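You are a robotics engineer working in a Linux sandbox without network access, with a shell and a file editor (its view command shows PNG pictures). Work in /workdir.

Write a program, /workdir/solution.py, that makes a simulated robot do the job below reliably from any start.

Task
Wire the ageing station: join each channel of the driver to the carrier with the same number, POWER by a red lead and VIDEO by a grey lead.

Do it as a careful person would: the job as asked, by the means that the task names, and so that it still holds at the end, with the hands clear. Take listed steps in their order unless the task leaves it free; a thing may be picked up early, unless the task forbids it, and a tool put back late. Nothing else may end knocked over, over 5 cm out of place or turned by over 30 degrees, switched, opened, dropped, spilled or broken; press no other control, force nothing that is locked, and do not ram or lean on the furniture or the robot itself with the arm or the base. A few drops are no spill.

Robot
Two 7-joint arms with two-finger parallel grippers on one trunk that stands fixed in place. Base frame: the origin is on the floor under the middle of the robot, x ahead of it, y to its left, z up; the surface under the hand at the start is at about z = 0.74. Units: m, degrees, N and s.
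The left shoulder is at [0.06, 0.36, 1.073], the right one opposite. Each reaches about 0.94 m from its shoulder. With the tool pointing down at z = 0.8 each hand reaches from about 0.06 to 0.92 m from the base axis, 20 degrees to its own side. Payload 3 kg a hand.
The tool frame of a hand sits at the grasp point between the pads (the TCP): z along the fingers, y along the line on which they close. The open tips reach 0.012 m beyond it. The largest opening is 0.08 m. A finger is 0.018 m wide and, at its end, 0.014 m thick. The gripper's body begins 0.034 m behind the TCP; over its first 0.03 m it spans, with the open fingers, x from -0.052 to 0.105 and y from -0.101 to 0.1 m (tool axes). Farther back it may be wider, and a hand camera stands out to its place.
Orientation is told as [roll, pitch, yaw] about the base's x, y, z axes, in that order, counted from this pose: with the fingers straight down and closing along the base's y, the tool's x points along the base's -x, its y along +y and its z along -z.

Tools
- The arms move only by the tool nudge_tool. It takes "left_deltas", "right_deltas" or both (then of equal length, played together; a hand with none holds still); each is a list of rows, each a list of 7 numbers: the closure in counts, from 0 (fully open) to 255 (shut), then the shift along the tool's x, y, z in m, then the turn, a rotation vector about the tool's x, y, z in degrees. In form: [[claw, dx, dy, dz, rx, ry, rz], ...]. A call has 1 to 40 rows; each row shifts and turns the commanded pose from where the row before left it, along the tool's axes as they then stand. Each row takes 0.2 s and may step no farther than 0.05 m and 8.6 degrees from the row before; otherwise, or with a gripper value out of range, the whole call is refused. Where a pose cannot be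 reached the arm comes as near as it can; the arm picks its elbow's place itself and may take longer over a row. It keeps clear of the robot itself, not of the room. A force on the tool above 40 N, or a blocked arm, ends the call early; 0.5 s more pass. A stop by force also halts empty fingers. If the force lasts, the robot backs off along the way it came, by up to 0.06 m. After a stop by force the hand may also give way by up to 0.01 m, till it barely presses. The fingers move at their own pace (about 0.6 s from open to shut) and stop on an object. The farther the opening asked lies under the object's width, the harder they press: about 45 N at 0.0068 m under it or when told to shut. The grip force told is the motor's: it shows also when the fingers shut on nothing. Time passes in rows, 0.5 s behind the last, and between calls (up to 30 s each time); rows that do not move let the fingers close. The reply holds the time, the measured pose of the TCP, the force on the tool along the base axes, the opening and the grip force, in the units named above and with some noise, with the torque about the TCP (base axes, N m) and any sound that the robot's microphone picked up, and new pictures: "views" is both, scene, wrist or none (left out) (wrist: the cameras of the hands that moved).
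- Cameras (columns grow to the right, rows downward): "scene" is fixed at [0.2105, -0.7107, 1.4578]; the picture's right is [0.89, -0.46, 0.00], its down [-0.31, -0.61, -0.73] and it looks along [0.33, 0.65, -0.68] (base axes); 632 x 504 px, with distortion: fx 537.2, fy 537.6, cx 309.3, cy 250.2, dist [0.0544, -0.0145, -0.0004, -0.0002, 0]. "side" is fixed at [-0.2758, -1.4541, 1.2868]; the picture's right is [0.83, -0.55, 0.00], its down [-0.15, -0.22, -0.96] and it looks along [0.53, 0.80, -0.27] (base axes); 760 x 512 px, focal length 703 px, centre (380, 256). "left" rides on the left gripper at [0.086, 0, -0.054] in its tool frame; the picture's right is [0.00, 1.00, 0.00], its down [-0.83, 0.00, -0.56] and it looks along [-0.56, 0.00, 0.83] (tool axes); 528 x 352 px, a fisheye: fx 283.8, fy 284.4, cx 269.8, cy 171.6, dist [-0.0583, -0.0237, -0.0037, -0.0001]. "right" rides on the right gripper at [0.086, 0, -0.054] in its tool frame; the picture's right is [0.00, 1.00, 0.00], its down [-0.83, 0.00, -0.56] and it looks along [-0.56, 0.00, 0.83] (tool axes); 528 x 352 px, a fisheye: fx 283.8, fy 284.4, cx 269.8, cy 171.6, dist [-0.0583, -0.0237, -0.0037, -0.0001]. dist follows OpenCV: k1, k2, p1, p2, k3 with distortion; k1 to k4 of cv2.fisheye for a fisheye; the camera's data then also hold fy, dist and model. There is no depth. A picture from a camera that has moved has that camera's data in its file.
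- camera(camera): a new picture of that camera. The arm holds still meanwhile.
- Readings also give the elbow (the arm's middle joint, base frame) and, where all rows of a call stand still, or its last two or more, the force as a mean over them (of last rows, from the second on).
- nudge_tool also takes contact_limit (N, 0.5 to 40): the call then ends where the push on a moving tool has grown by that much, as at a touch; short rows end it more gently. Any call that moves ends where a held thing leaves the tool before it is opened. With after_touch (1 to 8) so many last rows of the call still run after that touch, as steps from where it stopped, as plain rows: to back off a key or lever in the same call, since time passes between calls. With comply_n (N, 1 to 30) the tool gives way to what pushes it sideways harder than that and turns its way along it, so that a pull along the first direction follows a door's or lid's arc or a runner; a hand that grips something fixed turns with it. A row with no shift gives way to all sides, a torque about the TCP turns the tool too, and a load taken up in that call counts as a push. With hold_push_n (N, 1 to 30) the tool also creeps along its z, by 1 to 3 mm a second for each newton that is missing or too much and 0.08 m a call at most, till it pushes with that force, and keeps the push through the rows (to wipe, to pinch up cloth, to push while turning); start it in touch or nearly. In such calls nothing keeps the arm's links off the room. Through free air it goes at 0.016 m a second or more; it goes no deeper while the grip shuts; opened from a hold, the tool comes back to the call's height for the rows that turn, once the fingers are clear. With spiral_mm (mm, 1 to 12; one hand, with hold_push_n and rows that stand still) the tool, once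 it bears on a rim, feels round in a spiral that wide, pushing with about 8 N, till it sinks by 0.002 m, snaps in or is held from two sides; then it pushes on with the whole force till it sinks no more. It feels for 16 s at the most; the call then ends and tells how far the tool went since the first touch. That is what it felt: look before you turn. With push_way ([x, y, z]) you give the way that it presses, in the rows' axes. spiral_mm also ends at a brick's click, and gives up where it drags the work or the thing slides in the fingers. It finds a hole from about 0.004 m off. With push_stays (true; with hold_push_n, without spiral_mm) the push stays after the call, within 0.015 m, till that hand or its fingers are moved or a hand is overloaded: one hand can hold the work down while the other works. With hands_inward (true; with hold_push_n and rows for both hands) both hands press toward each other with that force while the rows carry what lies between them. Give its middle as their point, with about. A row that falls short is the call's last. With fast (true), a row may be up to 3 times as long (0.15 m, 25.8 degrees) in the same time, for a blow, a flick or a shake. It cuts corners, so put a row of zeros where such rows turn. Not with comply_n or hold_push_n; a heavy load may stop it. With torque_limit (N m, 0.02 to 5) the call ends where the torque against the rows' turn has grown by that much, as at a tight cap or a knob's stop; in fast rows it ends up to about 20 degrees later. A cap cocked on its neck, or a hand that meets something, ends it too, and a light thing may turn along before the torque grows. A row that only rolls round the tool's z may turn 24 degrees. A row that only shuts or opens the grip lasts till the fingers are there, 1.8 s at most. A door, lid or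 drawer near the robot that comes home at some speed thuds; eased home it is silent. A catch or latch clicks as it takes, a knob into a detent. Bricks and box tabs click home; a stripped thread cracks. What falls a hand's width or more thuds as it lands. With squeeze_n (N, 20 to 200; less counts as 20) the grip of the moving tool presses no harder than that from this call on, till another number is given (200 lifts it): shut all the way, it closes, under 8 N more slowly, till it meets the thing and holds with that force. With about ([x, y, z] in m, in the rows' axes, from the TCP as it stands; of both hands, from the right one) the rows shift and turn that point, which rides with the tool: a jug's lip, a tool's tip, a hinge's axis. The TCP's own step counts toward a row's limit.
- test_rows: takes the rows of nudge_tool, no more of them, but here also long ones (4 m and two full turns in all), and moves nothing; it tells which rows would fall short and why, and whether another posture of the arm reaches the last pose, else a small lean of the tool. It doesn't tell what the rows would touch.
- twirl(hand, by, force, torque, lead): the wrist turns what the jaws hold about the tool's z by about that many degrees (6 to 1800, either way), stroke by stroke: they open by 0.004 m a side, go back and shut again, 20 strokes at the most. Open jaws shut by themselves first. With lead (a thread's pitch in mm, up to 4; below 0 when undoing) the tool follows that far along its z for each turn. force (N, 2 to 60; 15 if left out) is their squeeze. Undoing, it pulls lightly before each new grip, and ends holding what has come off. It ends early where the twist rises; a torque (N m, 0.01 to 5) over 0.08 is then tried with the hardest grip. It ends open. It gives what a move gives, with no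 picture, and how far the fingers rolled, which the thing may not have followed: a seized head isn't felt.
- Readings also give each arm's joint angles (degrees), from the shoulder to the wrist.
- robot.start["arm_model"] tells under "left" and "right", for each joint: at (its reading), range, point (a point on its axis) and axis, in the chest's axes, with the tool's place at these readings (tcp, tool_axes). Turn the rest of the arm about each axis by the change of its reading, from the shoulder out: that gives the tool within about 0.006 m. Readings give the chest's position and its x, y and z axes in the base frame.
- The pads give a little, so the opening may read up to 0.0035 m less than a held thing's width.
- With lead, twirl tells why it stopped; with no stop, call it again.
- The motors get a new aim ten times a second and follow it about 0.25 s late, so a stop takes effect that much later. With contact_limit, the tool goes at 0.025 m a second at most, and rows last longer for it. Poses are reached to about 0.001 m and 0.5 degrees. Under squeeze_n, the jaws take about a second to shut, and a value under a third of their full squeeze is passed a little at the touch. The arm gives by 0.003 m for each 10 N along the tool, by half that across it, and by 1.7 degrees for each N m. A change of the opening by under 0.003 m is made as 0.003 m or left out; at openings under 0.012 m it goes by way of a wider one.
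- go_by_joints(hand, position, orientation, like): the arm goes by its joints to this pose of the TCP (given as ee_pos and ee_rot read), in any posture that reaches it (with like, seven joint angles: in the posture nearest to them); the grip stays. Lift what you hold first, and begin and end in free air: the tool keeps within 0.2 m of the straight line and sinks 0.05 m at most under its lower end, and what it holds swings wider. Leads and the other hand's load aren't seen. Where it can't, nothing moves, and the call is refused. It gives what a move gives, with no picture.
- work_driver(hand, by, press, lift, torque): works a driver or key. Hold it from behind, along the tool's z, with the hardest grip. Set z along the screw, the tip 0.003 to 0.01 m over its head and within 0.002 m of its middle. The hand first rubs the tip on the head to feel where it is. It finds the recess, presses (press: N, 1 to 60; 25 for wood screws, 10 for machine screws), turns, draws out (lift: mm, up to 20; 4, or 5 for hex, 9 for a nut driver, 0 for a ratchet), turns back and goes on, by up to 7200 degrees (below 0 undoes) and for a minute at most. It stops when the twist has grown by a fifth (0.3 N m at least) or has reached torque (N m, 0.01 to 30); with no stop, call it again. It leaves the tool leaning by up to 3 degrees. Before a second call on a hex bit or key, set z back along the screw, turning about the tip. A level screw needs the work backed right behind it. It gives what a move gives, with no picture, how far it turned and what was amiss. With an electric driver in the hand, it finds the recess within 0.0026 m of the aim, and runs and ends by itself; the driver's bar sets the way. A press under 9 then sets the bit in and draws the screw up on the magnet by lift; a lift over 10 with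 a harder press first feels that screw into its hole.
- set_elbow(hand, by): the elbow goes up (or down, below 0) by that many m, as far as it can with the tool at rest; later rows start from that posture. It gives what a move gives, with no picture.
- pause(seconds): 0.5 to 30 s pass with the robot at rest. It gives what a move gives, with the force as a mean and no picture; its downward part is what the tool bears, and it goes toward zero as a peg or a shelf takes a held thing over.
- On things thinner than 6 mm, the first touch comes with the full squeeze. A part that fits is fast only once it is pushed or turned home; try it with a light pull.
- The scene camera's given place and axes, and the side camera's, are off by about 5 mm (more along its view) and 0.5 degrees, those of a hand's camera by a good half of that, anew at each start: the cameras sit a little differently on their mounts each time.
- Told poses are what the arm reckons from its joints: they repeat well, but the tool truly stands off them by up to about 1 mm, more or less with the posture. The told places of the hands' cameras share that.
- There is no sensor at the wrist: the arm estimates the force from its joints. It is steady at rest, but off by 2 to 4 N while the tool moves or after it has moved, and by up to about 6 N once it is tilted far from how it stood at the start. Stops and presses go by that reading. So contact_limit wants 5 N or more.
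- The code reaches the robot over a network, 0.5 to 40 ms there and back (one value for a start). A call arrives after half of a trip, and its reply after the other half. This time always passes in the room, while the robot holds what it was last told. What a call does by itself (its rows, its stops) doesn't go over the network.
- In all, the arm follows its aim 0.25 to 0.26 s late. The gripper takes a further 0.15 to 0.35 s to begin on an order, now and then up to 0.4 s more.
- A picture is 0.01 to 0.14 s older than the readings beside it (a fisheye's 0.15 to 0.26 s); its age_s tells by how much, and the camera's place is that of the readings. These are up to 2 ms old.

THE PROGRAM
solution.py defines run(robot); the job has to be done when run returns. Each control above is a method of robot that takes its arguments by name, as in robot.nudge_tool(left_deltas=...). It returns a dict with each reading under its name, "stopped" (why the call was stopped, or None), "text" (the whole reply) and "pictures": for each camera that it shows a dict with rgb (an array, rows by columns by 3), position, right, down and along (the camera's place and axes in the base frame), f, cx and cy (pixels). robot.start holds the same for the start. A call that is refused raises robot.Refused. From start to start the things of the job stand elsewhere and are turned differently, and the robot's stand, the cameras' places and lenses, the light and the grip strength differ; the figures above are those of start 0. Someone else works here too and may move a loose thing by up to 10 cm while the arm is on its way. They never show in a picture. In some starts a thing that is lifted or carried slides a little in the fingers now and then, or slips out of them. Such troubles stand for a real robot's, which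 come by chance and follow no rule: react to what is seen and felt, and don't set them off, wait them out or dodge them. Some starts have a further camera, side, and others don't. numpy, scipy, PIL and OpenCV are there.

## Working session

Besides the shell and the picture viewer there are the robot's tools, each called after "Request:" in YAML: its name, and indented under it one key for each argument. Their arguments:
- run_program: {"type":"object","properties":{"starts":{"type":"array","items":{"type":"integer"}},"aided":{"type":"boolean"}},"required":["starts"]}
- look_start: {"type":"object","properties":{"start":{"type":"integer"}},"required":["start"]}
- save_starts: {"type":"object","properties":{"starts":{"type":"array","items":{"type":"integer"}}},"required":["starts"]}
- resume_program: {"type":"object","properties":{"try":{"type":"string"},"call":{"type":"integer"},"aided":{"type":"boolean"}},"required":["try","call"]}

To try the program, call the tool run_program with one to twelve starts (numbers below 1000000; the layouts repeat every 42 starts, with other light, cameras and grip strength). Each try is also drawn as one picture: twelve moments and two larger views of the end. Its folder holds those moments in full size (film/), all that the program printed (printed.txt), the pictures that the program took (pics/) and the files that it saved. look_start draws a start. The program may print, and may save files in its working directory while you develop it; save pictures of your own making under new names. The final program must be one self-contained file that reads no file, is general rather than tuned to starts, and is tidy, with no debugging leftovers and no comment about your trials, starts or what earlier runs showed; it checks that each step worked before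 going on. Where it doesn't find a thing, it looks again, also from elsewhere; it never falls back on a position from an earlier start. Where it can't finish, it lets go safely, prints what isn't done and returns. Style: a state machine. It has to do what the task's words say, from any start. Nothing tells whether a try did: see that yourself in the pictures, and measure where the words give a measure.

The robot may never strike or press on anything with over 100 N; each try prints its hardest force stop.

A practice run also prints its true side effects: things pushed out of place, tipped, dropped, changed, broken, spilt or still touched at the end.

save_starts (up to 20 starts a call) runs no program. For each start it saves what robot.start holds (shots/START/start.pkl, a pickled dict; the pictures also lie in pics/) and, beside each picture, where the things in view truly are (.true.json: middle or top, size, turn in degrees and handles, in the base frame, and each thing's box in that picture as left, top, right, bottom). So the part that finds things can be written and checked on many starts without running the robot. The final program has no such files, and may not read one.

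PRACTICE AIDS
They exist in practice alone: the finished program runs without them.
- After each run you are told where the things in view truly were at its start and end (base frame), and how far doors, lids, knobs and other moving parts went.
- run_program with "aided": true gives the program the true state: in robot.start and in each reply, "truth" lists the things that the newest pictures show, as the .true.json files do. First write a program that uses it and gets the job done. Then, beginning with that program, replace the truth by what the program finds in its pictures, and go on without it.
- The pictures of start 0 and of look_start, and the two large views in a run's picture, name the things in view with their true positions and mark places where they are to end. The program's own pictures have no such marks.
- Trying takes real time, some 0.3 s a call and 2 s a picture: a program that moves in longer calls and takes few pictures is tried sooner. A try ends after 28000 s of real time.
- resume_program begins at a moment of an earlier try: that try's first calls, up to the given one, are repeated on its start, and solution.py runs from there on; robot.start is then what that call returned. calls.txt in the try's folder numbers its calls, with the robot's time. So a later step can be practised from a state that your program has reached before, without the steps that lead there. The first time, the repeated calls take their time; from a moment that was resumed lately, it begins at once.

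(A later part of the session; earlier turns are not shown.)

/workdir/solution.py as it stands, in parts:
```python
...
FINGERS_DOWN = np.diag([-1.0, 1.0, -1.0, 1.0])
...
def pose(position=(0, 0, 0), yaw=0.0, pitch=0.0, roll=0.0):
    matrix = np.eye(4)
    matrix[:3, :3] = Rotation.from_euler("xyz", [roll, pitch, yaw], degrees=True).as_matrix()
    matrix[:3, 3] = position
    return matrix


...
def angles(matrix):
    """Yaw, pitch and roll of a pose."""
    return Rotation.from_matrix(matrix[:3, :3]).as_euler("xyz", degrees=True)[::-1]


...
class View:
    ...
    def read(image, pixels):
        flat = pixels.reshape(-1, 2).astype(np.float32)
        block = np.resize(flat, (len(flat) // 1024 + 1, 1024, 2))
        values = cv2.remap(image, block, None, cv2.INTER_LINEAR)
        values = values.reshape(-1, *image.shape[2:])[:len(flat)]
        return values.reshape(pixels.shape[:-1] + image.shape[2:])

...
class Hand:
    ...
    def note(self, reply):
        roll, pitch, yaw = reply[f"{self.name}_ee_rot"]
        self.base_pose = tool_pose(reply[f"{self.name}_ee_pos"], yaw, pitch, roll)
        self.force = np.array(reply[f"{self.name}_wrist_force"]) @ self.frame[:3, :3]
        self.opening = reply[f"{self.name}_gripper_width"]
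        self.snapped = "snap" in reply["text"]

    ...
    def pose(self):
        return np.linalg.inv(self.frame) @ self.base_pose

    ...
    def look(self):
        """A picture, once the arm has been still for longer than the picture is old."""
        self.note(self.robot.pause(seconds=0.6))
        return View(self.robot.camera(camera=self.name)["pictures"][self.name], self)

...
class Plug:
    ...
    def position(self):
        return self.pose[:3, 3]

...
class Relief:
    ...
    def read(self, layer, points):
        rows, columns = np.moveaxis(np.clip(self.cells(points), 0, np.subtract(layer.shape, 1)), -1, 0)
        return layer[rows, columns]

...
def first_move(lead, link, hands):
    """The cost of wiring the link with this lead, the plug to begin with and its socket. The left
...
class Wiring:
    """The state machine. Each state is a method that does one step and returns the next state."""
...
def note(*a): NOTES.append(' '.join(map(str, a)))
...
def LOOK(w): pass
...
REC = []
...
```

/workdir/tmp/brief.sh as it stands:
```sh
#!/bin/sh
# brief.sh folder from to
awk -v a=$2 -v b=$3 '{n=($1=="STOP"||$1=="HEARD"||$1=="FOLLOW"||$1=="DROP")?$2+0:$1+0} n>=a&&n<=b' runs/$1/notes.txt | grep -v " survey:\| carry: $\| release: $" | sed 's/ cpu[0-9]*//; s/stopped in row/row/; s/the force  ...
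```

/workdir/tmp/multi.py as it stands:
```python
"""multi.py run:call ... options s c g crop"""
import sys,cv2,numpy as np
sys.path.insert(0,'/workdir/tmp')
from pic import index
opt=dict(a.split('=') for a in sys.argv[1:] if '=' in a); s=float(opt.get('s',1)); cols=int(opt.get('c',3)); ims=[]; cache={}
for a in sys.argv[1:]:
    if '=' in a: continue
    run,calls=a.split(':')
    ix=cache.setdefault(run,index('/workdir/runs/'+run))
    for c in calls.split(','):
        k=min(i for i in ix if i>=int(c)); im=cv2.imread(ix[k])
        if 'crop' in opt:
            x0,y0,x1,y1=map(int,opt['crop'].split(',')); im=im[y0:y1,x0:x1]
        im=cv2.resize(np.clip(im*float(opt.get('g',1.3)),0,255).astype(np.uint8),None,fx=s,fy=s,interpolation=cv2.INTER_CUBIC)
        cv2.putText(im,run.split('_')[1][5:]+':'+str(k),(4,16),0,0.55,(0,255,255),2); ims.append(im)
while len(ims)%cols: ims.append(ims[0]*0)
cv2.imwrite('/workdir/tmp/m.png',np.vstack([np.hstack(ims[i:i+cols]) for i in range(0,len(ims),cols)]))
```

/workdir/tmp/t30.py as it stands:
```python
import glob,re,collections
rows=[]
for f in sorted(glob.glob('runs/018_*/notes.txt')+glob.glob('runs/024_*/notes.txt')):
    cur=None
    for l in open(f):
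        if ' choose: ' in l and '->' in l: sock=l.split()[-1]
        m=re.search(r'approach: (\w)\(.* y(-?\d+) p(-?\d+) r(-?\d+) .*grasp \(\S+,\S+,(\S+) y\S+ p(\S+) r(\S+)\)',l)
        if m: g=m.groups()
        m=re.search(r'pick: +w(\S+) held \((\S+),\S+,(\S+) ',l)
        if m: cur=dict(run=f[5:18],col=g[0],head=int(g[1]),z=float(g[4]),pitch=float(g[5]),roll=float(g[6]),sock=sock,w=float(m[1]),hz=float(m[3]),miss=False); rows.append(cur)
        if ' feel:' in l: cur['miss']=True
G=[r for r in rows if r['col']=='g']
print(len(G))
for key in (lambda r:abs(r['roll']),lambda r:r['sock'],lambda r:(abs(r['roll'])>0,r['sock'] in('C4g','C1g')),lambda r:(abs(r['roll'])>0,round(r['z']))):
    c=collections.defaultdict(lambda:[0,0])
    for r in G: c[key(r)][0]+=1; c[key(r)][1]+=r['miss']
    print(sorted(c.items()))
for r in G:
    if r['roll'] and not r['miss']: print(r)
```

```bash
cd /workdir; for s in 48 54; do sh tmp/brief.sh 025_start$s 0 3000 190 | grep -v "bed_in\|rise\|choose\|line_up"; grep LOOK runs/025_start$s/notes.txt | tr -d '\n'; echo; done
```

```text
1-0 t0 locate: 
1-50 t55 calibrate: 
51-81 t91 overview: 16+0 r(-178,334,6.5 y3 p-1 r-2 m0.72) g(-76,289,7.7 y2 p-1 r0 m0.61) r(-175,288,6.4 y4 p0 r1 m0.74) g(-74,243,7.8 y2 p-2 r-8 m0.61) r(-93,160,6.7 y-26 p-1 r2 m0.73) r(-11
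91-93 t125 approach: g(-74,244,8.0 y2 p-1 r-6 m0.67) grasp (-79.2,242.7,16.6 y2.2 p-14.0 r6.0) o26 c2.1 s0
94-98 t133 pick:  w15.2 held (2.2,0.0,-11.1 y0.0 p14.1 r-5.9)
     LOOK 101
105-113 t154 push: -1.3:1 0.1:2 1.8:4 2.6:7 5.3:6 6.1:10 6.8:15 7.6:18 11.7:12 off [-0.4 -0. ] SNAP
128-130 t180 approach: g(-79,283,7.8 y28 p-2 r-8 m0.68) grasp (-81.6,283.5,15.4 y28.7 p0.0 r-6.0) o26 c0.0 s0
131-135 t187 pick:  w15.2 held (1.9,0.0,-9.8 y0.0 p0.0 r5.8)
     LOOK 138
142-150 t203 push: -1.6:-0 0.2:-0 1.4:3 3.1:4 5.0:4 5.7:8 7.0:11 9.6:10 11.4:12 off [-0.4  0.1] SNAP
166-168 t235 approach: g(-91,-316,8.3 y-21 p-3 r-3 m0.69) grasp (-93.1,-316.0,15.5 y-21.9 p0.0 r3.0) o26 c0.0 s0
169-173 t242 pick:  w15.2 held (2.1,0.0,-10.2 y0.0 p-0.1 r-3.0)
     LOOK 176
180-189 t265 push: -1.7:0 0.3:0 1.3:5 2.4:8 5.0:7 5.5:11 6.6:16 7.3:19 7.4:26 11.5:19 off [-0.2 -0.3] SNAP
204-206 t293 approach: g(-101,-350,6.6 y-70 p0 r-2 m0.69) no grasp
207-210 t299 pull_free: g(-101,-350,6.6 y-70 p0 r-2 m0.69) grasp (-111.7,-323.3,12.5 y-67.9 p0.0 r0.0) o16 c0.2 s0 shift [-10.  28.]
211-213 t304 tow:  w5.0
214-214 t305 let_go: 
225-227 t332 approach: g(-111,-322,6.7 y-70 p0 r-2 m0.72) grasp (-111.6,-320.5,15.5 y-70.1 p0.0 r-3.0) o26 c0.0 s0
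228-232 t340 pick:  w15.2 held (2.3,0.0,-9.6 y0.0 p-0.3 r2.9)
     LOOK 235
239-248 t358 push: -1.5:1 0.6:1 1.8:4 3.0:6 4.7:6 6.1:8 6.5:14 8.2:18 8.4:22 11.3:18 off [-0.3  0.3] SNAP
264-266 t391 approach: g(-63,12,7.5 y-3 p-3 r-6 m0.73) grasp (-67.3,12.9,15.4 y-3.1 p-7.0 r-0.0) o26 c0.5 s0
267-271 t399 pick:  w15.0 held (2.3,0.0,-9.3 y0.0 p7.4 r0.0)
     LOOK 274
278-286 t420 push: -1.4:-2 -0.3:-1 0.5:3 2.0:6 4.5:6 5.1:10 6.1:14 7.1:18 10.1:15 off [-0.9 -0.5] SNAP
302-304 t454 approach: g(-65,-32,8.4 y-8 p-1 r-6 m0.72) grasp (-67.3,-33.1,15.4 y-8.3 p0.0 r6.0) o26 c0.0 s0
     STOP 308 row 5: contact
305-309 t462 pick:  w15.2 held (2.5,0.0,-10.1 y0.0 p-0.1 r-6.0)
     LOOK 312
316-319 t475 push: -1.6:1 -0.1:2 0.3:9 0.4:16 off [ 0.  -0.9]
     STOP 321 row 2: it sank and bears again, or is held from two sides; the commanded pose is now the measured one
320-321 t483 feel: 0.1:2 0.4:1 off [-0.6 -0.1]
     STOP 326 row 1: LIMIT 41 N 
322-330 t489 push: 0.2:8 0.2:16 0.2:24 0.3:31 0.5:8 0.5:15 0.6:23 0.6:31 0.8:34 off [0.  0.1]
331-331 t491 withdraw: 
332-333 t498 put_down: 
334-334 t499 let_go: 
     HEARD 335 heard: thud
346-348 t524 approach: g(-29,-21,7.1 y-46 p-2 r0 m0.76) no grasp
349-352 t531 pull_free: g(-29,-21,7.1 y-46 p-2 r0 m0.76) grasp (-63.7,14.3,12.5 y-20.9 p0.0 r0.0) o23 c1.8 s0 shift [-21.  22.]
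353-355 t536 tow:  w2.2
356-356 t537 let_go: 
367-369 t562 approach: g(-38,16,7.2 y-28 p-2 r0 m0.72) grasp (-41.2,16.4,15.4 y-28.9 p0.0 r6.0) o26 c0.0 s0
370-374 t570 pick:  w15.5 held (1.4,0.0,-10.0 y-0.0 p0.0 r-5.8)
     LOOK 377
381-390 t587 push: -1.7:0 0.3:2 1.8:4 3.3:6 5.1:6 6.2:9 7.0:12 8.1:18 9.9:16 11.9:16 off [-0.  -0.2] SNAP
396-395 t596 report: 
     LOOK 101     LOOK 138     LOOK 176     LOOK 235     LOOK 274     LOOK 312     LOOK 377
1-0 t0 locate: 
1-50 t59 calibrate: 
51-81 t96 overview: 16+0 r(-88,370,6.6 y-30 p0 r-5 m0.75) r(-112,331,6.7 y-30 p-1 r2 m0.76) r(-137,176,7.0 y7 p-2 r0 m0.74) g(-50,148,8.2 y-1 p-2 r-3 m0.55) r(-131,130,7.5 y8 p-1 r0 m0.74) g
91-93 t129 approach: g(-52,102,7.7 y-1 p-2 r-4 m0.74) grasp (-57.0,101.7,16.6 y-1.7 p-14.0 r6.0) o26 c2.1 s0
94-98 t137 pick:  w15.4 held (1.7,0.0,-12.5 y0.0 p13.7 r-6.1)
     LOOK 101
105-114 t154 push: -2.2:2 -0.1:3 0.4:8 1.9:10 4.1:9 4.6:14 5.4:21 5.8:21 6.5:28 6.5:35 off [ 0.3 -0.4]
115-115 t156 withdraw: 
116-117 t162 put_down: 
118-118 t163 let_go: 
130-132 t189 approach: g(-38,102,8.1 y7 p-3 r-2 m0.77) grasp (-43.7,100.3,16.6 y7.6 p-14.0 r6.0) o26 c2.1 s0
133-137 t197 pick:  w15.4 held (1.3,0.0,-12.7 y-0.0 p14.1 r-6.4)
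     LOOK 140
144-147 t209 push: -1.8:-0 -0.3:2 0.6:6 0.6:12 off [ 0.5 -0.1]
     STOP 149 row 2: it sank and bears again, or is held from two sides; the commanded pose is now the measured one
148-149 t224 feel: 0.4:-0 6.2:2 off [2.  0.2]
150-154 t228 push: 6.1:9 6.1:14 6.2:21 8.3:19 10.5:20 off [1.4 0.2] SNAP
169-171 t258 approach: g(-38,149,8.1 y3 p-5 r-9 m0.75) grasp (-40.9,150.2,15.4 y3.4 p0.0 r-6.0) o26 c0.0 s0
172-176 t266 pick:  w15.0 held (1.7,0.0,-9.9 y-0.0 p-0.0 r5.9)
     LOOK 179
183-186 t282 push: -1.5:-1 -0.4:-0 0.1:5 0.1:14 off [-0.3 -0.4]
187-188 t300 feel: 0.0:-0 1.3:4 off [-0.9 -0.3]
189-194 t305 push: 1.4:13 1.5:21 5.9:14 6.7:17 9.3:12 10.6:17 off [-1.1 -0.8] SNAP
209-211 t335 approach: g(-56,0,7.7 y10 p-1 r-4 m0.76) grasp (-60.8,-1.8,15.1 y10.9 p-14.0 r3.0) o26 c1.5 s0
212-216 t343 pick:  w15.2 held (2.3,0.0,-11.3 y-0.0 p13.7 r-3.2)
     LOOK 219
223-231 t365 push: -1.2:1 0.4:2 1.7:5 2.3:8 4.8:7 5.2:11 6.1:15 7.7:16 10.7:12 off [-0.  0.] SNAP
248-250 t400 approach: g(-48,-30,7.1 y-26 p0 r1 m0.74) no grasp
251-254 t407 pull_free: g(-48,-30,7.1 y-26 p0 r1 m0.74) grasp (-73.7,-16.7,12.5 y-19.2 p0.0 r0.0) o23 c1.6 s0 shift [-25. -16.]
255-257 t412 tow:  w5.4
258-258 t413 let_go: 
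269-271 t440 approach: g(-78,-35,6.6 y-34 p-1 r0 m0.68) grasp (-81.0,-32.7,15.4 y-34.1 p-7.0 r-3.0) o26 c0.5 s0
272-276 t449 pick:  w15.2 held (2.6,0.0,-10.3 y0.0 p7.1 r2.9)
     LOOK 279
283-292 t466 push: -1.2:-0 0.8:-0 1.9:4 2.8:7 5.0:5 6.5:12 7.0:17 8.1:19 8.2:26 12.0:18 off [ 0.2 -0.1] SNAP
307-309 t494 approach: g(-96,-153,7.7 y-1 p-2 r7 m0.73) grasp (-98.8,-153.8,15.5 y-1.3 p0.0 r0.0) o26 c0.0 s0
310-314 t501 pick:  w15.0 held (2.4,0.0,-9.0 y0.0 p-0.2 r0.1)
     LOOK 317
321-328 t518 push: -1.2:-0 0.6:1 1.9:2 3.6:1 4.9:5 6.3:9 6.9:13 10.4:9 off [0.1 0.2] SNAP
344-346 t545 approach: g(-91,-114,7.1 y31 p-3 r-4 m0.77) grasp (-92.8,-116.2,15.4 y31.4 p0.0 r6.0) o26 c0.0 s0
347-351 t554 pick:  w15.0 held (2.3,0.0,-9.5 y0.0 p-0.1 r-6.1)
     LOOK 354
358-362 t568 push: -1.4:0 0.0:-0 0.4:4 0.5:10 0.5:17 off [ 0.4 -0.7]
363-364 t586 feel: 0.5:0 2.4:10 off [ 0.8 -0.6]
365-369 t590 push: 4.8:8 5.6:12 6.1:17 7.8:19 10.1:16 off [ 0.8 -1. ] SNAP
375-374 t600 report: 
     LOOK 101     LOOK 140     LOOK 179     LOOK 219     LOOK 279     LOOK 317     LOOK 354
```

```bash
cd /workdir; python3 tmp/multi.py 025_start48:101,138,176,235,274,312,377,377 025_start54:101,140,179,219,279,317,354,354 c=4 s=3 crop=210,170,330,290 g=1.2; cat tmp/cases.py
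```

```text
"""Collect each approach of logged tries: the survey's and the approach's views, the plug, the seated sockets."""
exec(open('/workdir/tmp/dev.py').read())
from logviews import Log
import re
def S(n): return Socket(int(n[1])-1,RED if n[2]=='r' else GREY,n[0]=='D')
pl=lambda p:'%s(%d,%d,%.1f y%d p%d r%d m%.2f)' % (p.colour[0], *(p.position * 1000), *angles(p.pose), p.match)
ps_=lambda m:'(%.0f,%.0f,%.1f y%.0f p%.0f r%.0f)' % (*(m[:3, 3] * 1000), *angles(m@FINGERS_DOWN))
def parse_plugs(t): return [Plug(RED if c=='r' else GREY,pose(np.array([x,y,z],float)/1e3,float(a),float(b),float(r)),float(m)) for c,x,y,z,a,b,r,m in re.findall(r'([rg])\((-?\d+),(-?\d+),(-?[\d.]+) y(-?\d+) p(-?\d+) r(-?\d+) m(-?[\d.]+)\)',t)]
def approaches(run):
    seated=[];out=[]
    for l in open(f'/workdir/runs/{run}/notes.txt'):
        m=re.match(r'(\d+)-(\d+) t\d+ cpu\d+ (\w+): (.*)',l)
        if not m: continue
        a,b,name,t=int(m[1]),int(m[2]),m[3],m[4]
        if name=='survey': first,loose=a,parse_plugs(t)
        if name=='choose' and '->' in t: sock=t.split()[-1]
        if name=='release': seated=seated+[sock]
        if name=='approach': out.append(dict(run=run,a=first,b=b,plug=parse_plugs(t)[0],loose=loose,sock=S(sock),seated=[S(n) for n in seated],text=t))
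        if name in('pick','pull_free'): out[-1]['result']=name+t[-60:]*('FAILED' in t)
    return out
_logs={}
def views_of(c):
    if c['run'] not in _logs: _logs.clear(); _logs[c['run']]=Log('/workdir/runs/'+c['run'],globals())
    return _logs[c['run']].views(c['a'],c['b'])
def case(run,call): return [c for c in approaches(run) if c['b']>=call][0]
def setup(c):
    vs=views_of(c); others=[q for q in c['loose'] if q.colour!=c['plug'].colour or np.linalg.norm(q.position-c['plug'].position)>0.007]
    p=fit_plug(vs,c['plug'],neighbours(c['plug'],others)); p.cord=trace_cord(vs,p); return vs,p,others
def draw(relief,plug,g,extra=None,half=45,s=4):
    im=np.dstack([np.clip(relief.low/0.012,0,1)*255,(relief.raised>0)*np.where(relief.raised>relief.sweep_height+0.002,230,110),np.clip(relief.rigid/0.05,0,1)*200]).astype(np.uint8)
    im=cv2.resize(im,None,fx=s,fy=s,interpolation=0)
    px=lambda p:np.int32(((p[...,:2]-relief.corner)/0.002+0.5)[...,::-1]*s)
    for c,h in plug.parts: cv2.polylines(im,[px(apply(plug.pose,corners(np.subtract(c,h),np.add(c,h))[[0,2,6,4]]))],True,(255,255,255),1)
    for gg,col in ((g,(255,255,0)),(extra,(255,0,255))):
      if gg:
        for T in (gg.tool,gg.entry):
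            for lo,hi in gripper_boxes(gg.opening)[:2]: cv2.polylines(im,[px(apply(T,corners(lo,hi)[[1,3,7,5]]))],True,col,2 if T is gg.tool else 1)
    x,y=px(plug.position); im=np.pad(im,((half*s,)*2,(half*s,)*2,(0,0)))
    return im[y:y+2*half*s,x:x+2*half*s]
```

View /workdir/tmp/m.png

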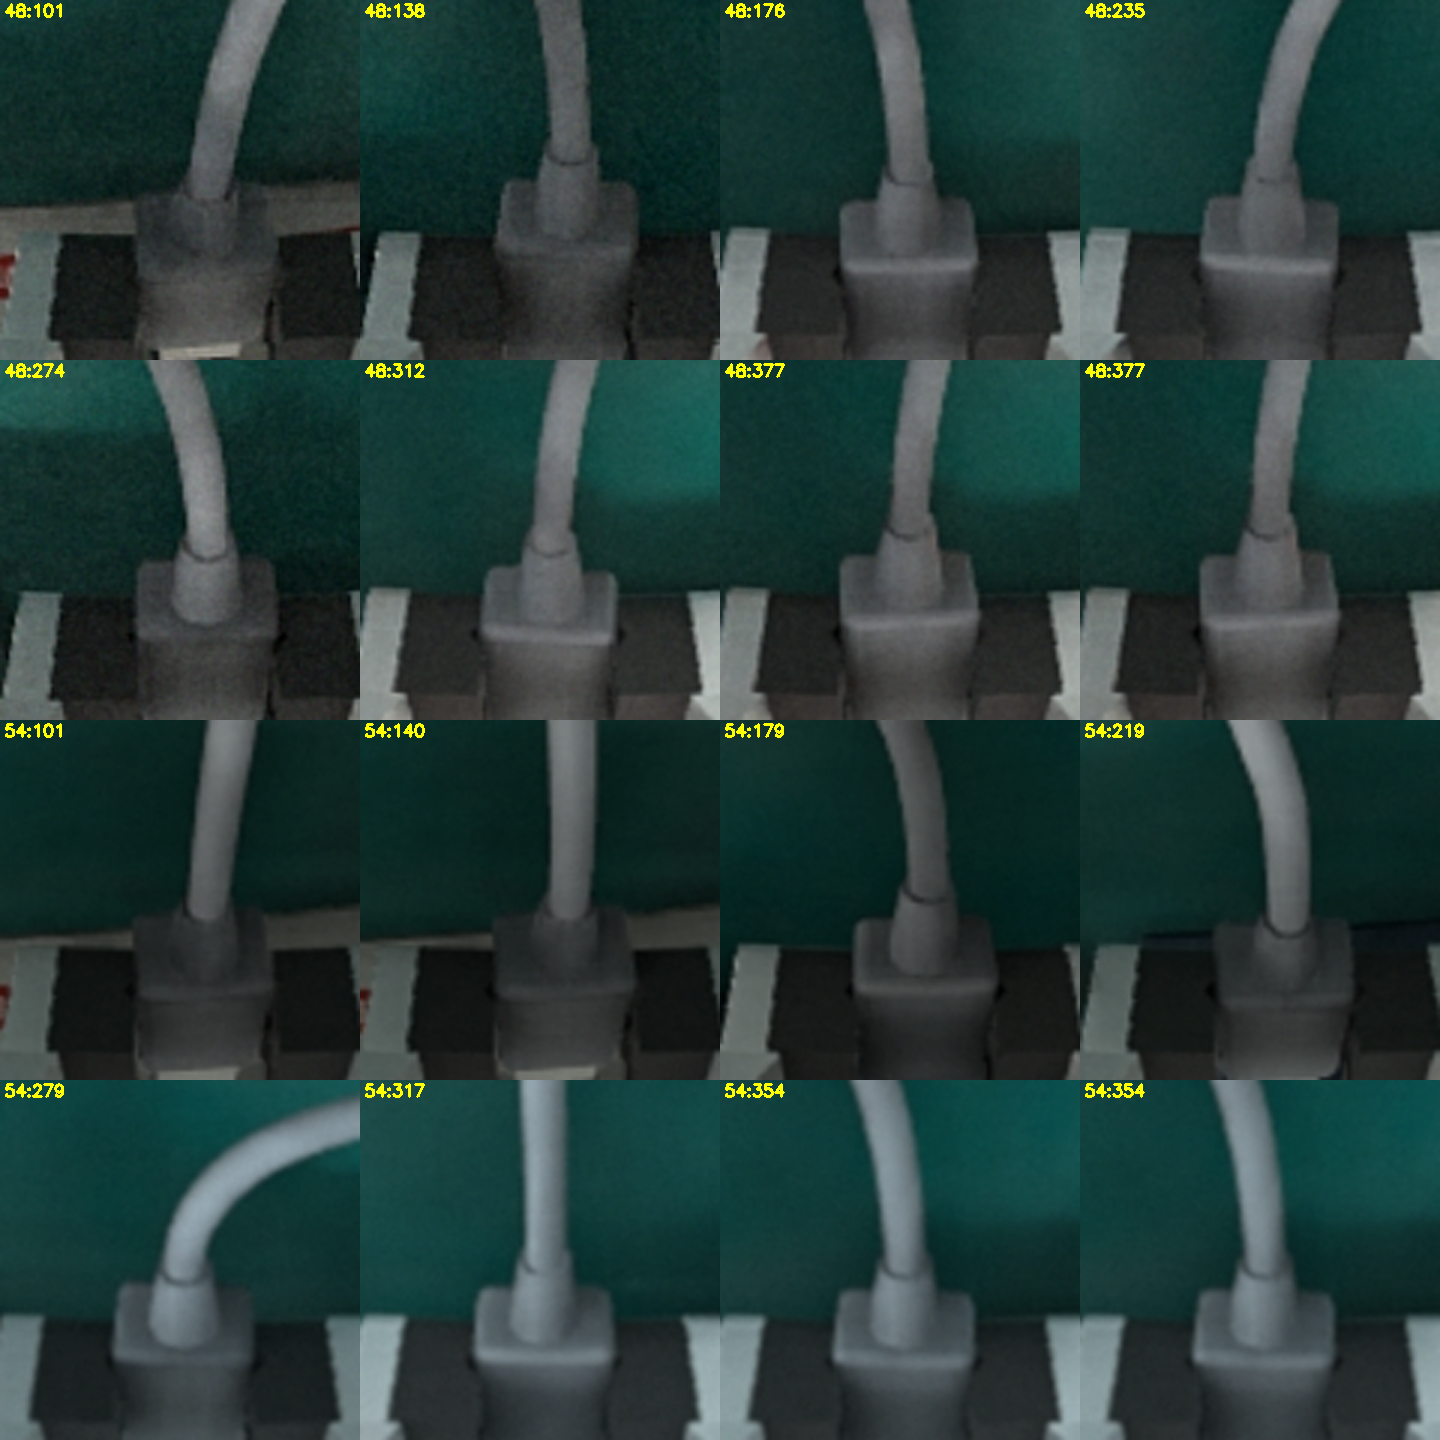

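```bash
cd /workdir; python3 - <<'E'
exec(open('tmp/t30.py').read().split("print(len(G))")[0])
for r in G:
    if not r['roll'] and (abs(r['head'])>40): print(r['run'],r['sock'],r['head'],r['z'],r['pitch'])
E
cat > tmp/x_roll.py <<'E'

_leads = Wiring.leads
Wiring.leads = lambda self: [p for p in _leads(self) if p[0].colour == GREY]
LINKS = [l for l in LINKS if l.colour == GREY and l.channel in (0, 3)]
def plan_order(leads, wired, hands):
    return {(lead, link): first_move(lead, link, hands)[0] + 100 * (abs(lead[0].position[1]) != max(abs(l[0].position[1]) for l in leads if l[0].position[1] * link.y > 0)) for lead in leads for link in LINKS if link not in wired and lead[0].position[1] * link.y > 0}
def as_held(tool, plug):
    local = np.linalg.inv(tool @ FINGERS_DOWN) @ plug.pose
    _, pitch, roll = angles(local)
    return FINGERS_DOWN @ pose(local[:3, 3] * (1, 0, 1), pitch=pitch, roll=0.6 * roll)
def HOOK(w, name, n):
    if len(w.seated) >= 4 and name == 'choose': return w.report
def line_up(self, f=Wiring.line_up):
    self.hand.look(); note('     LOOK', len(REC[0].log) - 1); return f(self)
Wiring.line_up = line_up
def report(self): return None
Wiring.report = report
E
cat src/[a-z]_*.py tmp/x_roll.py > solution.py
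```

```text
018_start45/n D3g 44 14.0 0.0
018_start45/n C2g -60 14.0 0.0
018_start45/n D2g -55 17.0 0.0
018_start45/n D1g -54 14.0 0.0
018_start52/n C4g -70 14.0 0.0
018_start60/n C1g 64 14.0 0.0
018_start66/n D1g -71 14.0 0.0
018_start66/n C3g -96 14.0 0.0
018_start78/n D1g -54 17.0 0.0
018_start78/n C3g -68 15.5 0.0
018_start78/n C4g -95 14.0 0.0
018_start80/n C3g -51 13.9 -7.0
018_start80/n C2g 49 14.0 0.0
018_start81/n D1g -48 14.0 0.0
018_start81/n D2g -48 14.0 0.0
024_start102/ C1g 64 14.0 0.0
024_start102/ C3g -63 14.0 0.0
024_start109/ D2g -85 14.0 0.0
024_start109/ D3g 97 14.0 0.0
024_start109/ C1g 58 14.0 0.0
024_start117/ C3g -80 14.0 0.0
024_start118/ D2g -48 14.0 0.0
024_start48/n C4g -70 13.9 -7.0
024_start59/n D2g -47 14.0 0.0
024_start59/n C1g 59 14.0 0.0
024_start71/n C3g -42 14.0 0.0
024_start71/n C4g -59 13.9 -7.0
```

Request:
run_program:
  starts: [54,55,59,69,109,61]

```text
start 54: the program ran to its end; ended at 343 s after 233 calls; force stops 0; side effects: none; picture: runs/026_start54/film.png
truly, at the start (base frame, m): red lead middle [0.604, 0.334, 0.743]; red plug middle [0.705, 0.301, 0.746], turned -121.0 degrees; red plug middle [0.682, 0.261, 0.746], turned -121.0 degrees; red lead middle [0.557, 0.07, 0.744]; red plug middle [0.656, 0.107, 0.746], turned -83.0 degrees; red plug middle [0.662, 0.061, 0.746], turned -82.0 degrees; red lead middle [0.567, -0.084, 0.743]; red plug middle [0.673, -0.093, 0.746], turned -108.0 degrees; red plug middle [0.659, -0.137, 0.746], turned -108.0 degrees; red lead middle [0.568, -0.274, 0.743]; red plug middle [0.667, -0.272, 0.746], turned -103.0 degrees; red plug middle [0.67, -0.319, 0.746], turned -107.0 degrees; grey lead middle [0.639, 0.058, 0.743]; grey plug middle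 [0.745, 0.079, 0.746], turned -92.0 degrees; grey plug middle [0.743, 0.033, 0.746], turned -92.0 degrees; grey lead middle [0.651, -0.066, 0.743]
truly, at the end (base frame, m): red lead middle [0.604, 0.334, 0.743]; red plug middle [0.705, 0.301, 0.746], turned -121.0 degrees; red plug middle [0.682, 0.261, 0.746], turned -121.0 degrees; red lead middle [0.563, 0.078, 0.745]; red plug middle [0.658, 0.107, 0.746], turned -87.0 degrees; red plug middle [0.672, 0.083, 0.748], turned -82.0 degrees; red lead middle [0.567, -0.084, 0.743]; red plug middle [0.673, -0.093, 0.746], turned -108.0 degrees; red plug middle [0.659, -0.137, 0.746], turned -108.0 degrees; red lead middle [0.568, -0.274, 0.743]; red plug middle [0.667, -0.272, 0.746], turned -103.0 degrees; red plug middle [0.67, -0.318, 0.746], turned -106.0 degrees; grey lead middle [0.691, 0.105, 0.763]; grey plug middle [0.78, 0.21, 0.776], turned -90.0 degrees; grey plug middle [0.78, 0.005, 0.776], turned -90.0 degrees; grey lead middle [0.651, -0.066, 0.743]
seated 4 {'overview': 1, 'pick': 4, 'carry': 4, 'feel': 1}

start 55: the program ran to its end; ended at 339 s after 232 calls; force stops 0; side effects: none; picture: runs/026_start55/film.png
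truly, at the start (base frame, m): red lead middle [0.512, 0.398, 0.742]; red plug middle [0.617, 0.382, 0.746], turned -111.0 degrees; red plug middle [0.6, 0.339, 0.746], turned -111.0 degrees; red lead middle [0.587, 0.198, 0.743]; red plug middle [0.693, 0.201, 0.746], turned -101.0 degrees; red plug middle [0.684, 0.156, 0.746], turned -101.0 degrees; red lead middle [0.585, -0.044, 0.743]; red plug middle [0.686, -0.017, 0.746], turned -83.0 degrees; red plug middle [0.69, -0.054, 0.746], turned -89.0 degrees; red lead middle [0.538, -0.159, 0.743]; red plug middle [0.643, -0.173, 0.746], turned -110.0 degrees; red plug middle [0.627, -0.216, 0.746], turned -110.0 degrees; grey lead middle [0.64, 0.316, 0.743]; grey plug middle [0.745, 0.353, 0.746], turned -98.0 degrees; grey plug middle [0.738, 0.308, 0.746], turned -98.0 degrees; grey lead middle [0.627, 0.03, 0.743]
truly, at the end (base frame, m): red lead middle [0.512, 0.398, 0.742]; red plug middle [0.617, 0.382, 0.746], turned -111.0 degrees; red plug middle [0.6, 0.339, 0.746], turned -111.0 degrees; red lead middle [0.587, 0.198, 0.743]; red plug middle [0.693, 0.201, 0.746], turned -101.0 degrees; red plug middle [0.684, 0.156, 0.746], turned -101.0 degrees; red lead middle [0.585, -0.044, 0.743]; red plug middle [0.686, -0.017, 0.746], turned -83.0 degrees; red plug middle [0.69, -0.054, 0.746], turned -89.0 degrees; red lead middle [0.541, -0.157, 0.743]; red plug middle [0.643, -0.173, 0.746], turned -110.0 degrees; red plug middle [0.636, -0.206, 0.746], turned -106.0 degrees; grey lead middle [0.692, 0.201, 0.762]; grey plug middle [0.78, 0.31, 0.776], turned -90.0 degrees; grey plug middle [0.78, 0.105, 0.776], turned -90.0 degrees; grey lead middle [0.627, 0.03, 0.743]
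seated 4 {'overview': 1, 'pick': 4, 'carry': 4}

start 59: the program ran to its end; ended at 348 s after 233 calls; force stops 0; side effects: none; picture: runs/026_start59/film.png
truly, at the start (base frame, m): red lead middle [0.643, 0.164, 0.743]; red plug middle [0.737, 0.213, 0.746], turned -75.0 degrees; red plug middle [0.749, 0.169, 0.746], turned -75.0 degrees; red lead middle [0.599, -0.036, 0.743]; red plug middle [0.698, 0.002, 0.746], turned -83.0 degrees; red plug middle [0.704, -0.043, 0.746], turned -83.0 degrees; red lead middle [0.621, -0.208, 0.743]; red plug middle [0.727, -0.193, 0.746], turned -94.0 degrees; red plug middle [0.722, -0.238, 0.746], turned -95.0 degrees; red lead middle [0.533, -0.287, 0.744]; red plug middle [0.636, -0.262, 0.746], turned -89.0 degrees; red plug middle [0.637, -0.308, 0.746], turned -90.0 degrees; grey lead middle [0.589, 0.034, 0.743]; grey plug middle [0.672, 0.102, 0.746], turned -62.0 degrees; grey plug middle [0.694, 0.061, 0.746], turned -62.0 degrees; grey lead middle [0.58, -0.151, 0.743]
truly, at the end (base frame, m): red lead middle [0.643, 0.164, 0.743]; red plug middle [0.737, 0.213, 0.746], turned -75.0 degrees; red plug middle [0.749, 0.169, 0.746], turned -75.0 degrees; red lead middle [0.599, -0.036, 0.743]; red plug middle [0.698, 0.002, 0.746], turned -82.0 degrees; red plug middle [0.704, -0.043, 0.746], turned -83.0 degrees; red lead middle [0.621, -0.208, 0.743]; red plug middle [0.727, -0.193, 0.746], turned -94.0 degrees; red plug middle [0.722, -0.238, 0.746], turned -95.0 degrees; red lead middle [0.533, -0.287, 0.744]; red plug middle [0.636, -0.262, 0.746], turned -89.0 degrees; red plug middle [0.637, -0.308, 0.746], turned -90.0 degrees; grey lead middle [0.691, 0.007, 0.762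]; grey plug middle [0.78, 0.11, 0.776], turned -90.0 degrees; grey plug middle [0.78, -0.095, 0.776], turned -90.0 degrees; grey lead middle [0.58, -0.151, 0.743]
seated 4 {'overview': 1, 'pick': 4, 'carry': 4}

start 69: the program ran to its end; ended at 344 s after 235 calls; force stops 0; side effects: none; picture: runs/026_start69/film.png
truly, at the start (base frame, m): red lead middle [0.548, 0.227, 0.743]; red plug middle [0.625, 0.3, 0.746], turned -59.0 degrees; red plug middle [0.649, 0.261, 0.746], turned -59.0 degrees; red lead middle [0.559, 0.078, 0.743]; red plug middle [0.664, 0.091, 0.746], turned -96.0 degrees; red plug middle [0.66, 0.045, 0.746], turned -96.0 degrees; red lead middle [0.601, -0.129, 0.743]; red plug middle [0.702, -0.097, 0.746], turned -85.0 degrees; red plug middle [0.706, -0.143, 0.746], turned -85.0 degrees; red lead middle [0.587, -0.352, 0.744]; red plug middle [0.676, -0.294, 0.746], turned -68.0 degrees; red plug middle [0.693, -0.336, 0.746], turned -71.0 degrees; grey lead middle [0.631, 0.182, 0.743]; grey plug middle [0.731, 0.221, 0.746], turned -81.0 degrees; grey plug middle [0.738, 0.176, 0.746], turned -81.0 degrees; grey lead middle [0.629, -0.001, 0.743]
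truly, at the end (base frame, m): red lead middle [0.548, 0.227, 0.743]; red plug middle [0.625, 0.3, 0.746], turned -59.0 degrees; red plug middle [0.649, 0.261, 0.746], turned -59.0 degrees; red lead middle [0.559, 0.078, 0.743]; red plug middle [0.664, 0.091, 0.746], turned -96.0 degrees; red plug middle [0.66, 0.045, 0.746], turned -96.0 degrees; red lead middle [0.601, -0.129, 0.743]; red plug middle [0.702, -0.097, 0.746], turned -85.0 degrees; red plug middle [0.706, -0.143, 0.746], turned -85.0 degrees; red lead middle [0.579, -0.319, 0.743]; red plug middle [0.676, -0.293, 0.746], turned -80.0 degrees; red plug middle [0.687, -0.329, 0.746], turned -96.0 degrees; grey lead middle [0.69, 0.107, 0.763]; grey plug middle [0.78, 0.21, 0.776], turned -90.0 degrees; grey plug middle [0.78, 0.005, 0.776], turned -90.0 degrees; grey lead middle [0.629, -0.001, 0.743]
seated 4 {'overview': 1, 'pick': 4, 'carry': 4}

start 109: the program ran to its end; ended at 345 s after 235 calls; force stops 0; side effects: none; picture: runs/026_start109/film.png
truly, at the start (base frame, m): red lead middle [0.745, 0.332, 0.743]; red plug middle [0.848, 0.356, 0.746], turned -89.0 degrees; red plug middle [0.849, 0.31, 0.746], turned -89.0 degrees; red lead middle [0.58, 0.125, 0.743]; red plug middle [0.684, 0.109, 0.746], turned -110.0 degrees; red plug middle [0.667, 0.065, 0.746], turned -108.0 degrees; red lead middle [0.644, -0.157, 0.744]; red plug middle [0.739, -0.11, 0.746], turned -79.0 degrees; red plug middle [0.747, -0.155, 0.746], turned -79.0 degrees; red lead middle [0.584, -0.369, 0.743]; red plug middle [0.666, -0.301, 0.746], turned -63.0 degrees; red plug middle [0.687, -0.342, 0.746], turned -63.0 degrees; grey lead middle [0.575, 0.156, 0.745]; grey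 plug middle [0.676, 0.2, 0.746], turned -77.0 degrees; grey plug middle [0.681, 0.153, 0.746], turned -78.0 degrees; grey lead middle [0.592, -0.066, 0.743]
truly, at the end (base frame, m): red lead middle [0.745, 0.332, 0.743]; red plug middle [0.848, 0.356, 0.746], turned -89.0 degrees; red plug middle [0.849, 0.31, 0.746], turned -89.0 degrees; red lead middle [0.58, 0.125, 0.743]; red plug middle [0.684, 0.109, 0.746], turned -110.0 degrees; red plug middle [0.667, 0.065, 0.746], turned -108.0 degrees; red lead middle [0.644, -0.157, 0.744]; red plug middle [0.739, -0.11, 0.746], turned -79.0 degrees; red plug middle [0.747, -0.155, 0.746], turned -79.0 degrees; red lead middle [0.584, -0.369, 0.743]; red plug middle [0.666, -0.301, 0.746], turned -63.0 degrees; red plug middle [0.687, -0.342, 0.746], turned -63.0 degrees; grey lead middle [0.69, 0.107, 0.763]; grey plug middle [0.78, 0.21, 0.777], turned -90.0 degrees; grey plug middle [0.78, 0.005, 0.776], turned -90.0 degrees; grey lead middle [0.592, -0.066, 0.743]
seated 4 {'overview': 1, 'pick': 4, 'carry': 4}

start 61: the program ran to its end; ended at 345 s after 232 calls; force stops 0; side effects: none; picture: runs/026_start61/film.png
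truly, at the start (base frame, m): red lead middle [0.632, 0.376, 0.743]; red plug middle [0.731, 0.338, 0.746], turned -123.0 degrees; red plug middle [0.706, 0.3, 0.746], turned -123.0 degrees; red lead middle [0.576, 0.074, 0.744]; red plug middle [0.682, 0.1, 0.746], turned -88.0 degrees; red plug middle [0.675, 0.065, 0.746], turned -79.0 degrees; red lead middle [0.579, -0.098, 0.744]; red plug middle [0.684, -0.082, 0.746], turned -93.0 degrees; red plug middle [0.681, -0.129, 0.746], turned -98.0 degrees; red lead middle [0.533, -0.302, 0.743]; red plug middle [0.634, -0.269, 0.746], turned -85.0 degrees; red plug middle [0.638, -0.315, 0.746], turned -85.0 degrees; grey lead middle [0.565, 0.173, 0.743]; grey plug middle [0.672, 0.182, 0.746], turned -97.0 degrees; grey plug middle [0.666, 0.137, 0.746], turned -97.0 degrees; grey lead middle [0.593, 0.022, 0.744]
truly, at the end (base frame, m): red lead middle [0.632, 0.376, 0.743]; red plug middle [0.731, 0.338, 0.746], turned -123.0 degrees; red plug middle [0.706, 0.3, 0.746], turned -123.0 degrees; red lead middle [0.576, 0.074, 0.744]; red plug middle [0.682, 0.1, 0.746], turned -88.0 degrees; red plug middle [0.675, 0.065, 0.746], turned -79.0 degrees; red lead middle [0.579, -0.098, 0.744]; red plug middle [0.684, -0.082, 0.746], turned -93.0 degrees; red plug middle [0.681, -0.129, 0.746], turned -98.0 degrees; red lead middle [0.537, -0.301, 0.743]; red plug middle [0.634, -0.269, 0.746], turned -85.0 degrees; red plug middle [0.646, -0.31, 0.746], turned -85.0 degrees; grey lead middle [0.69, 0.107, 0.762]; grey plug middle [0.78, 0.21, 0.776], turned -89.0 degrees; grey plug middle [0.78, 0.005, 0.776], turned -90.0 degrees; grey lead middle [0.593, 0.022, 0.744]
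seated 4 {'overview': 1, 'pick': 4, 'carry': 4}
```

```bash
cd /workdir; A=""; for s in 54 55 59 61 69 109; do sh tmp/brief.sh 026_start$s 0 3000 190 | grep -v "bed_in\|rise\|choose\|line_up\|overview" | grep -A5 "r-\?[36].0) o" | grep -v "^--"; c=$(grep -A3 "r-\?[36].0) o" runs/026_start$s/notes.txt | grep LOOK | awk '{print $2}' | paste -sd,); [ -n "$c" ] && A="$A 026_start$s:$c"; done; python3 tmp/multi.py $A c=4 s=3 crop=210,170,330,290 g=1.2
```

```text
203-205 t292 approach: g(-58,-352,6.9 y-55 p-1 r10 m0.72) grasp (-60.5,-352.1,15.4 y-55.1 p0.0 r6.0) o26 c2.3 s0
206-210 t300 pick:  w15.2 held (2.1,0.0,-9.7 y0.0 p-0.2 r-3.6)
     LOOK 213
217-221 t314 push: -1.0:0 0.3:2 1.3:3 1.3:9 1.3:17 off [ 0.2 -0.7]
     STOP 223 row 2: it sank and bears again, or is held from two sides; the commanded pose is now the measured one
222-223 t330 feel: 1.3:0 6.6:-0 off [ 0.6 -0.8]
129-131 t191 approach: g(-53,300,7.2 y42 p-2 r-10 m0.75) grasp (-56.4,298.5,16.9 y42.7 p-7.0 r-3.0) o26 c2.1 s0
132-136 t199 pick:  w15.2 held (2.0,0.0,-11.5 y0.0 p6.9 r2.0)
     LOOK 139
143-151 t215 push: -1.1:1 0.2:2 1.6:7 3.6:5 5.0:9 5.4:13 6.4:18 8.6:14 11.0:16 off [-0.5  0.1] SNAP
167-169 t246 approach: g(-83,-319,7.7 y27 p-1 r-7 m0.75) grasp (-85.1,-320.6,14.0 y27.2 p0.0 r0.0) o26 c0.0 s0
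170-174 t254 pick:  w15.0 held (2.6,0.0,-8.4 y0.0 p-0.2 r-0.2)
204-206 t303 approach: g(-56,-338,6.8 y-58 p-1 r-5 m0.72) grasp (-59.1,-337.9,15.4 y-58.2 p0.0 r6.0) o26 c2.3 s0
207-211 t311 pick:  w15.2 held (2.6,0.0,-10.1 y0.0 p-0.2 r-3.7)
     LOOK 214
218-227 t329 push: -0.8:1 0.5:2 1.3:7 2.6:10 4.6:6 5.5:13 6.2:17 7.4:21 7.5:27 11.4:21 off [ 0.1 -0. ] SNAP
233-232 t339 report: 
203-206 t312 approach: g(-59,-364,6.8 y-63 p-1 r-5 m0.75) grasp (-61.7,-363.6,15.4 y-64.0 p0.0 r6.0) o26 c2.3 s0
207-211 t319 pick:  w15.4 held (1.5,0.0,-10.2 y0.0 p0.2 r-3.7)
     LOOK 214
218-226 t336 push: -2.1:2 0.5:2 2.1:2 3.2:5 4.2:7 6.4:7 7.7:12 8.3:15 11.4:10 off [-0.   0.1] SNAP
234-233 t348 report: 
131-133 t197 approach: g(-77,-365,6.9 y-67 p-1 r-4 m0.71) grasp (-78.8,-364.0,17.0 y-67.4 p0.0 r3.0) o26 c1.6 s0
134-138 t204 pick:  w15.3 held (1.7,0.0,-10.2 y0.0 p-0.4 r-1.9)
     LOOK 141
145-152 t220 push: -1.2:0 -0.3:2 0.9:4 3.9:5 4.4:8 5.5:12 7.7:12 10.2:10 off [-0.4 -0.2] SNAP
169-171 t253 approach: g(-56,244,7.4 y8 p-1 r-8 m0.74) grasp (-60.1,244.4,13.9 y8.3 p-7.0 r0.0) o26 c0.5 s0
172-176 t261 pick:  w15.1 held (2.7,0.0,-8.2 y0.0 p7.0 r0.0)
207-209 t310 approach: g(-59,284,7.4 y49 p-1 r-9 m0.75) grasp (-61.5,283.1,17.0 y49.1 p0.0 r-3.0) o26 c1.6 s0
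210-214 t317 pick:  w15.1 held (2.7,0.0,-11.4 y0.0 p-0.1 r1.7)
     LOOK 217
221-229 t334 push: -1.8:1 0.1:2 1.5:5 2.6:6 4.7:3 5.6:11 6.4:14 8.1:14 10.7:13 off [-0.9  0. ] SNAP
236-235 t344 report: 
130-132 t193 approach: g(-94,-356,7.3 y-65 p3 r-2 m0.71) grasp (-95.8,-354.9,15.5 y-65.3 p-0.0 r3.0) o26 c1.1 s0
133-137 t201 pick:  w15.2 held (2.0,0.0,-9.7 y0.0 p-0.1 r-1.6)
     LOOK 140
144-154 t221 push: -1.1:1 0.2:1 1.0:3 2.2:6 4.0:8 4.4:13 4.9:20 5.1:24 7.3:24 7.5:31 11.3:24 off [ 0.1 -0.8] SNAP
170-172 t253 approach: g(-114,222,7.6 y11 p0 r-7 m0.78) grasp (-117.6,221.8,13.9 y11.1 p-7.0 r0.0) o26 c0.5 s0
173-177 t261 pick:  w15.2 held (3.2,0.0,-8.8 y-0.0 p6.9 r0.2)
```

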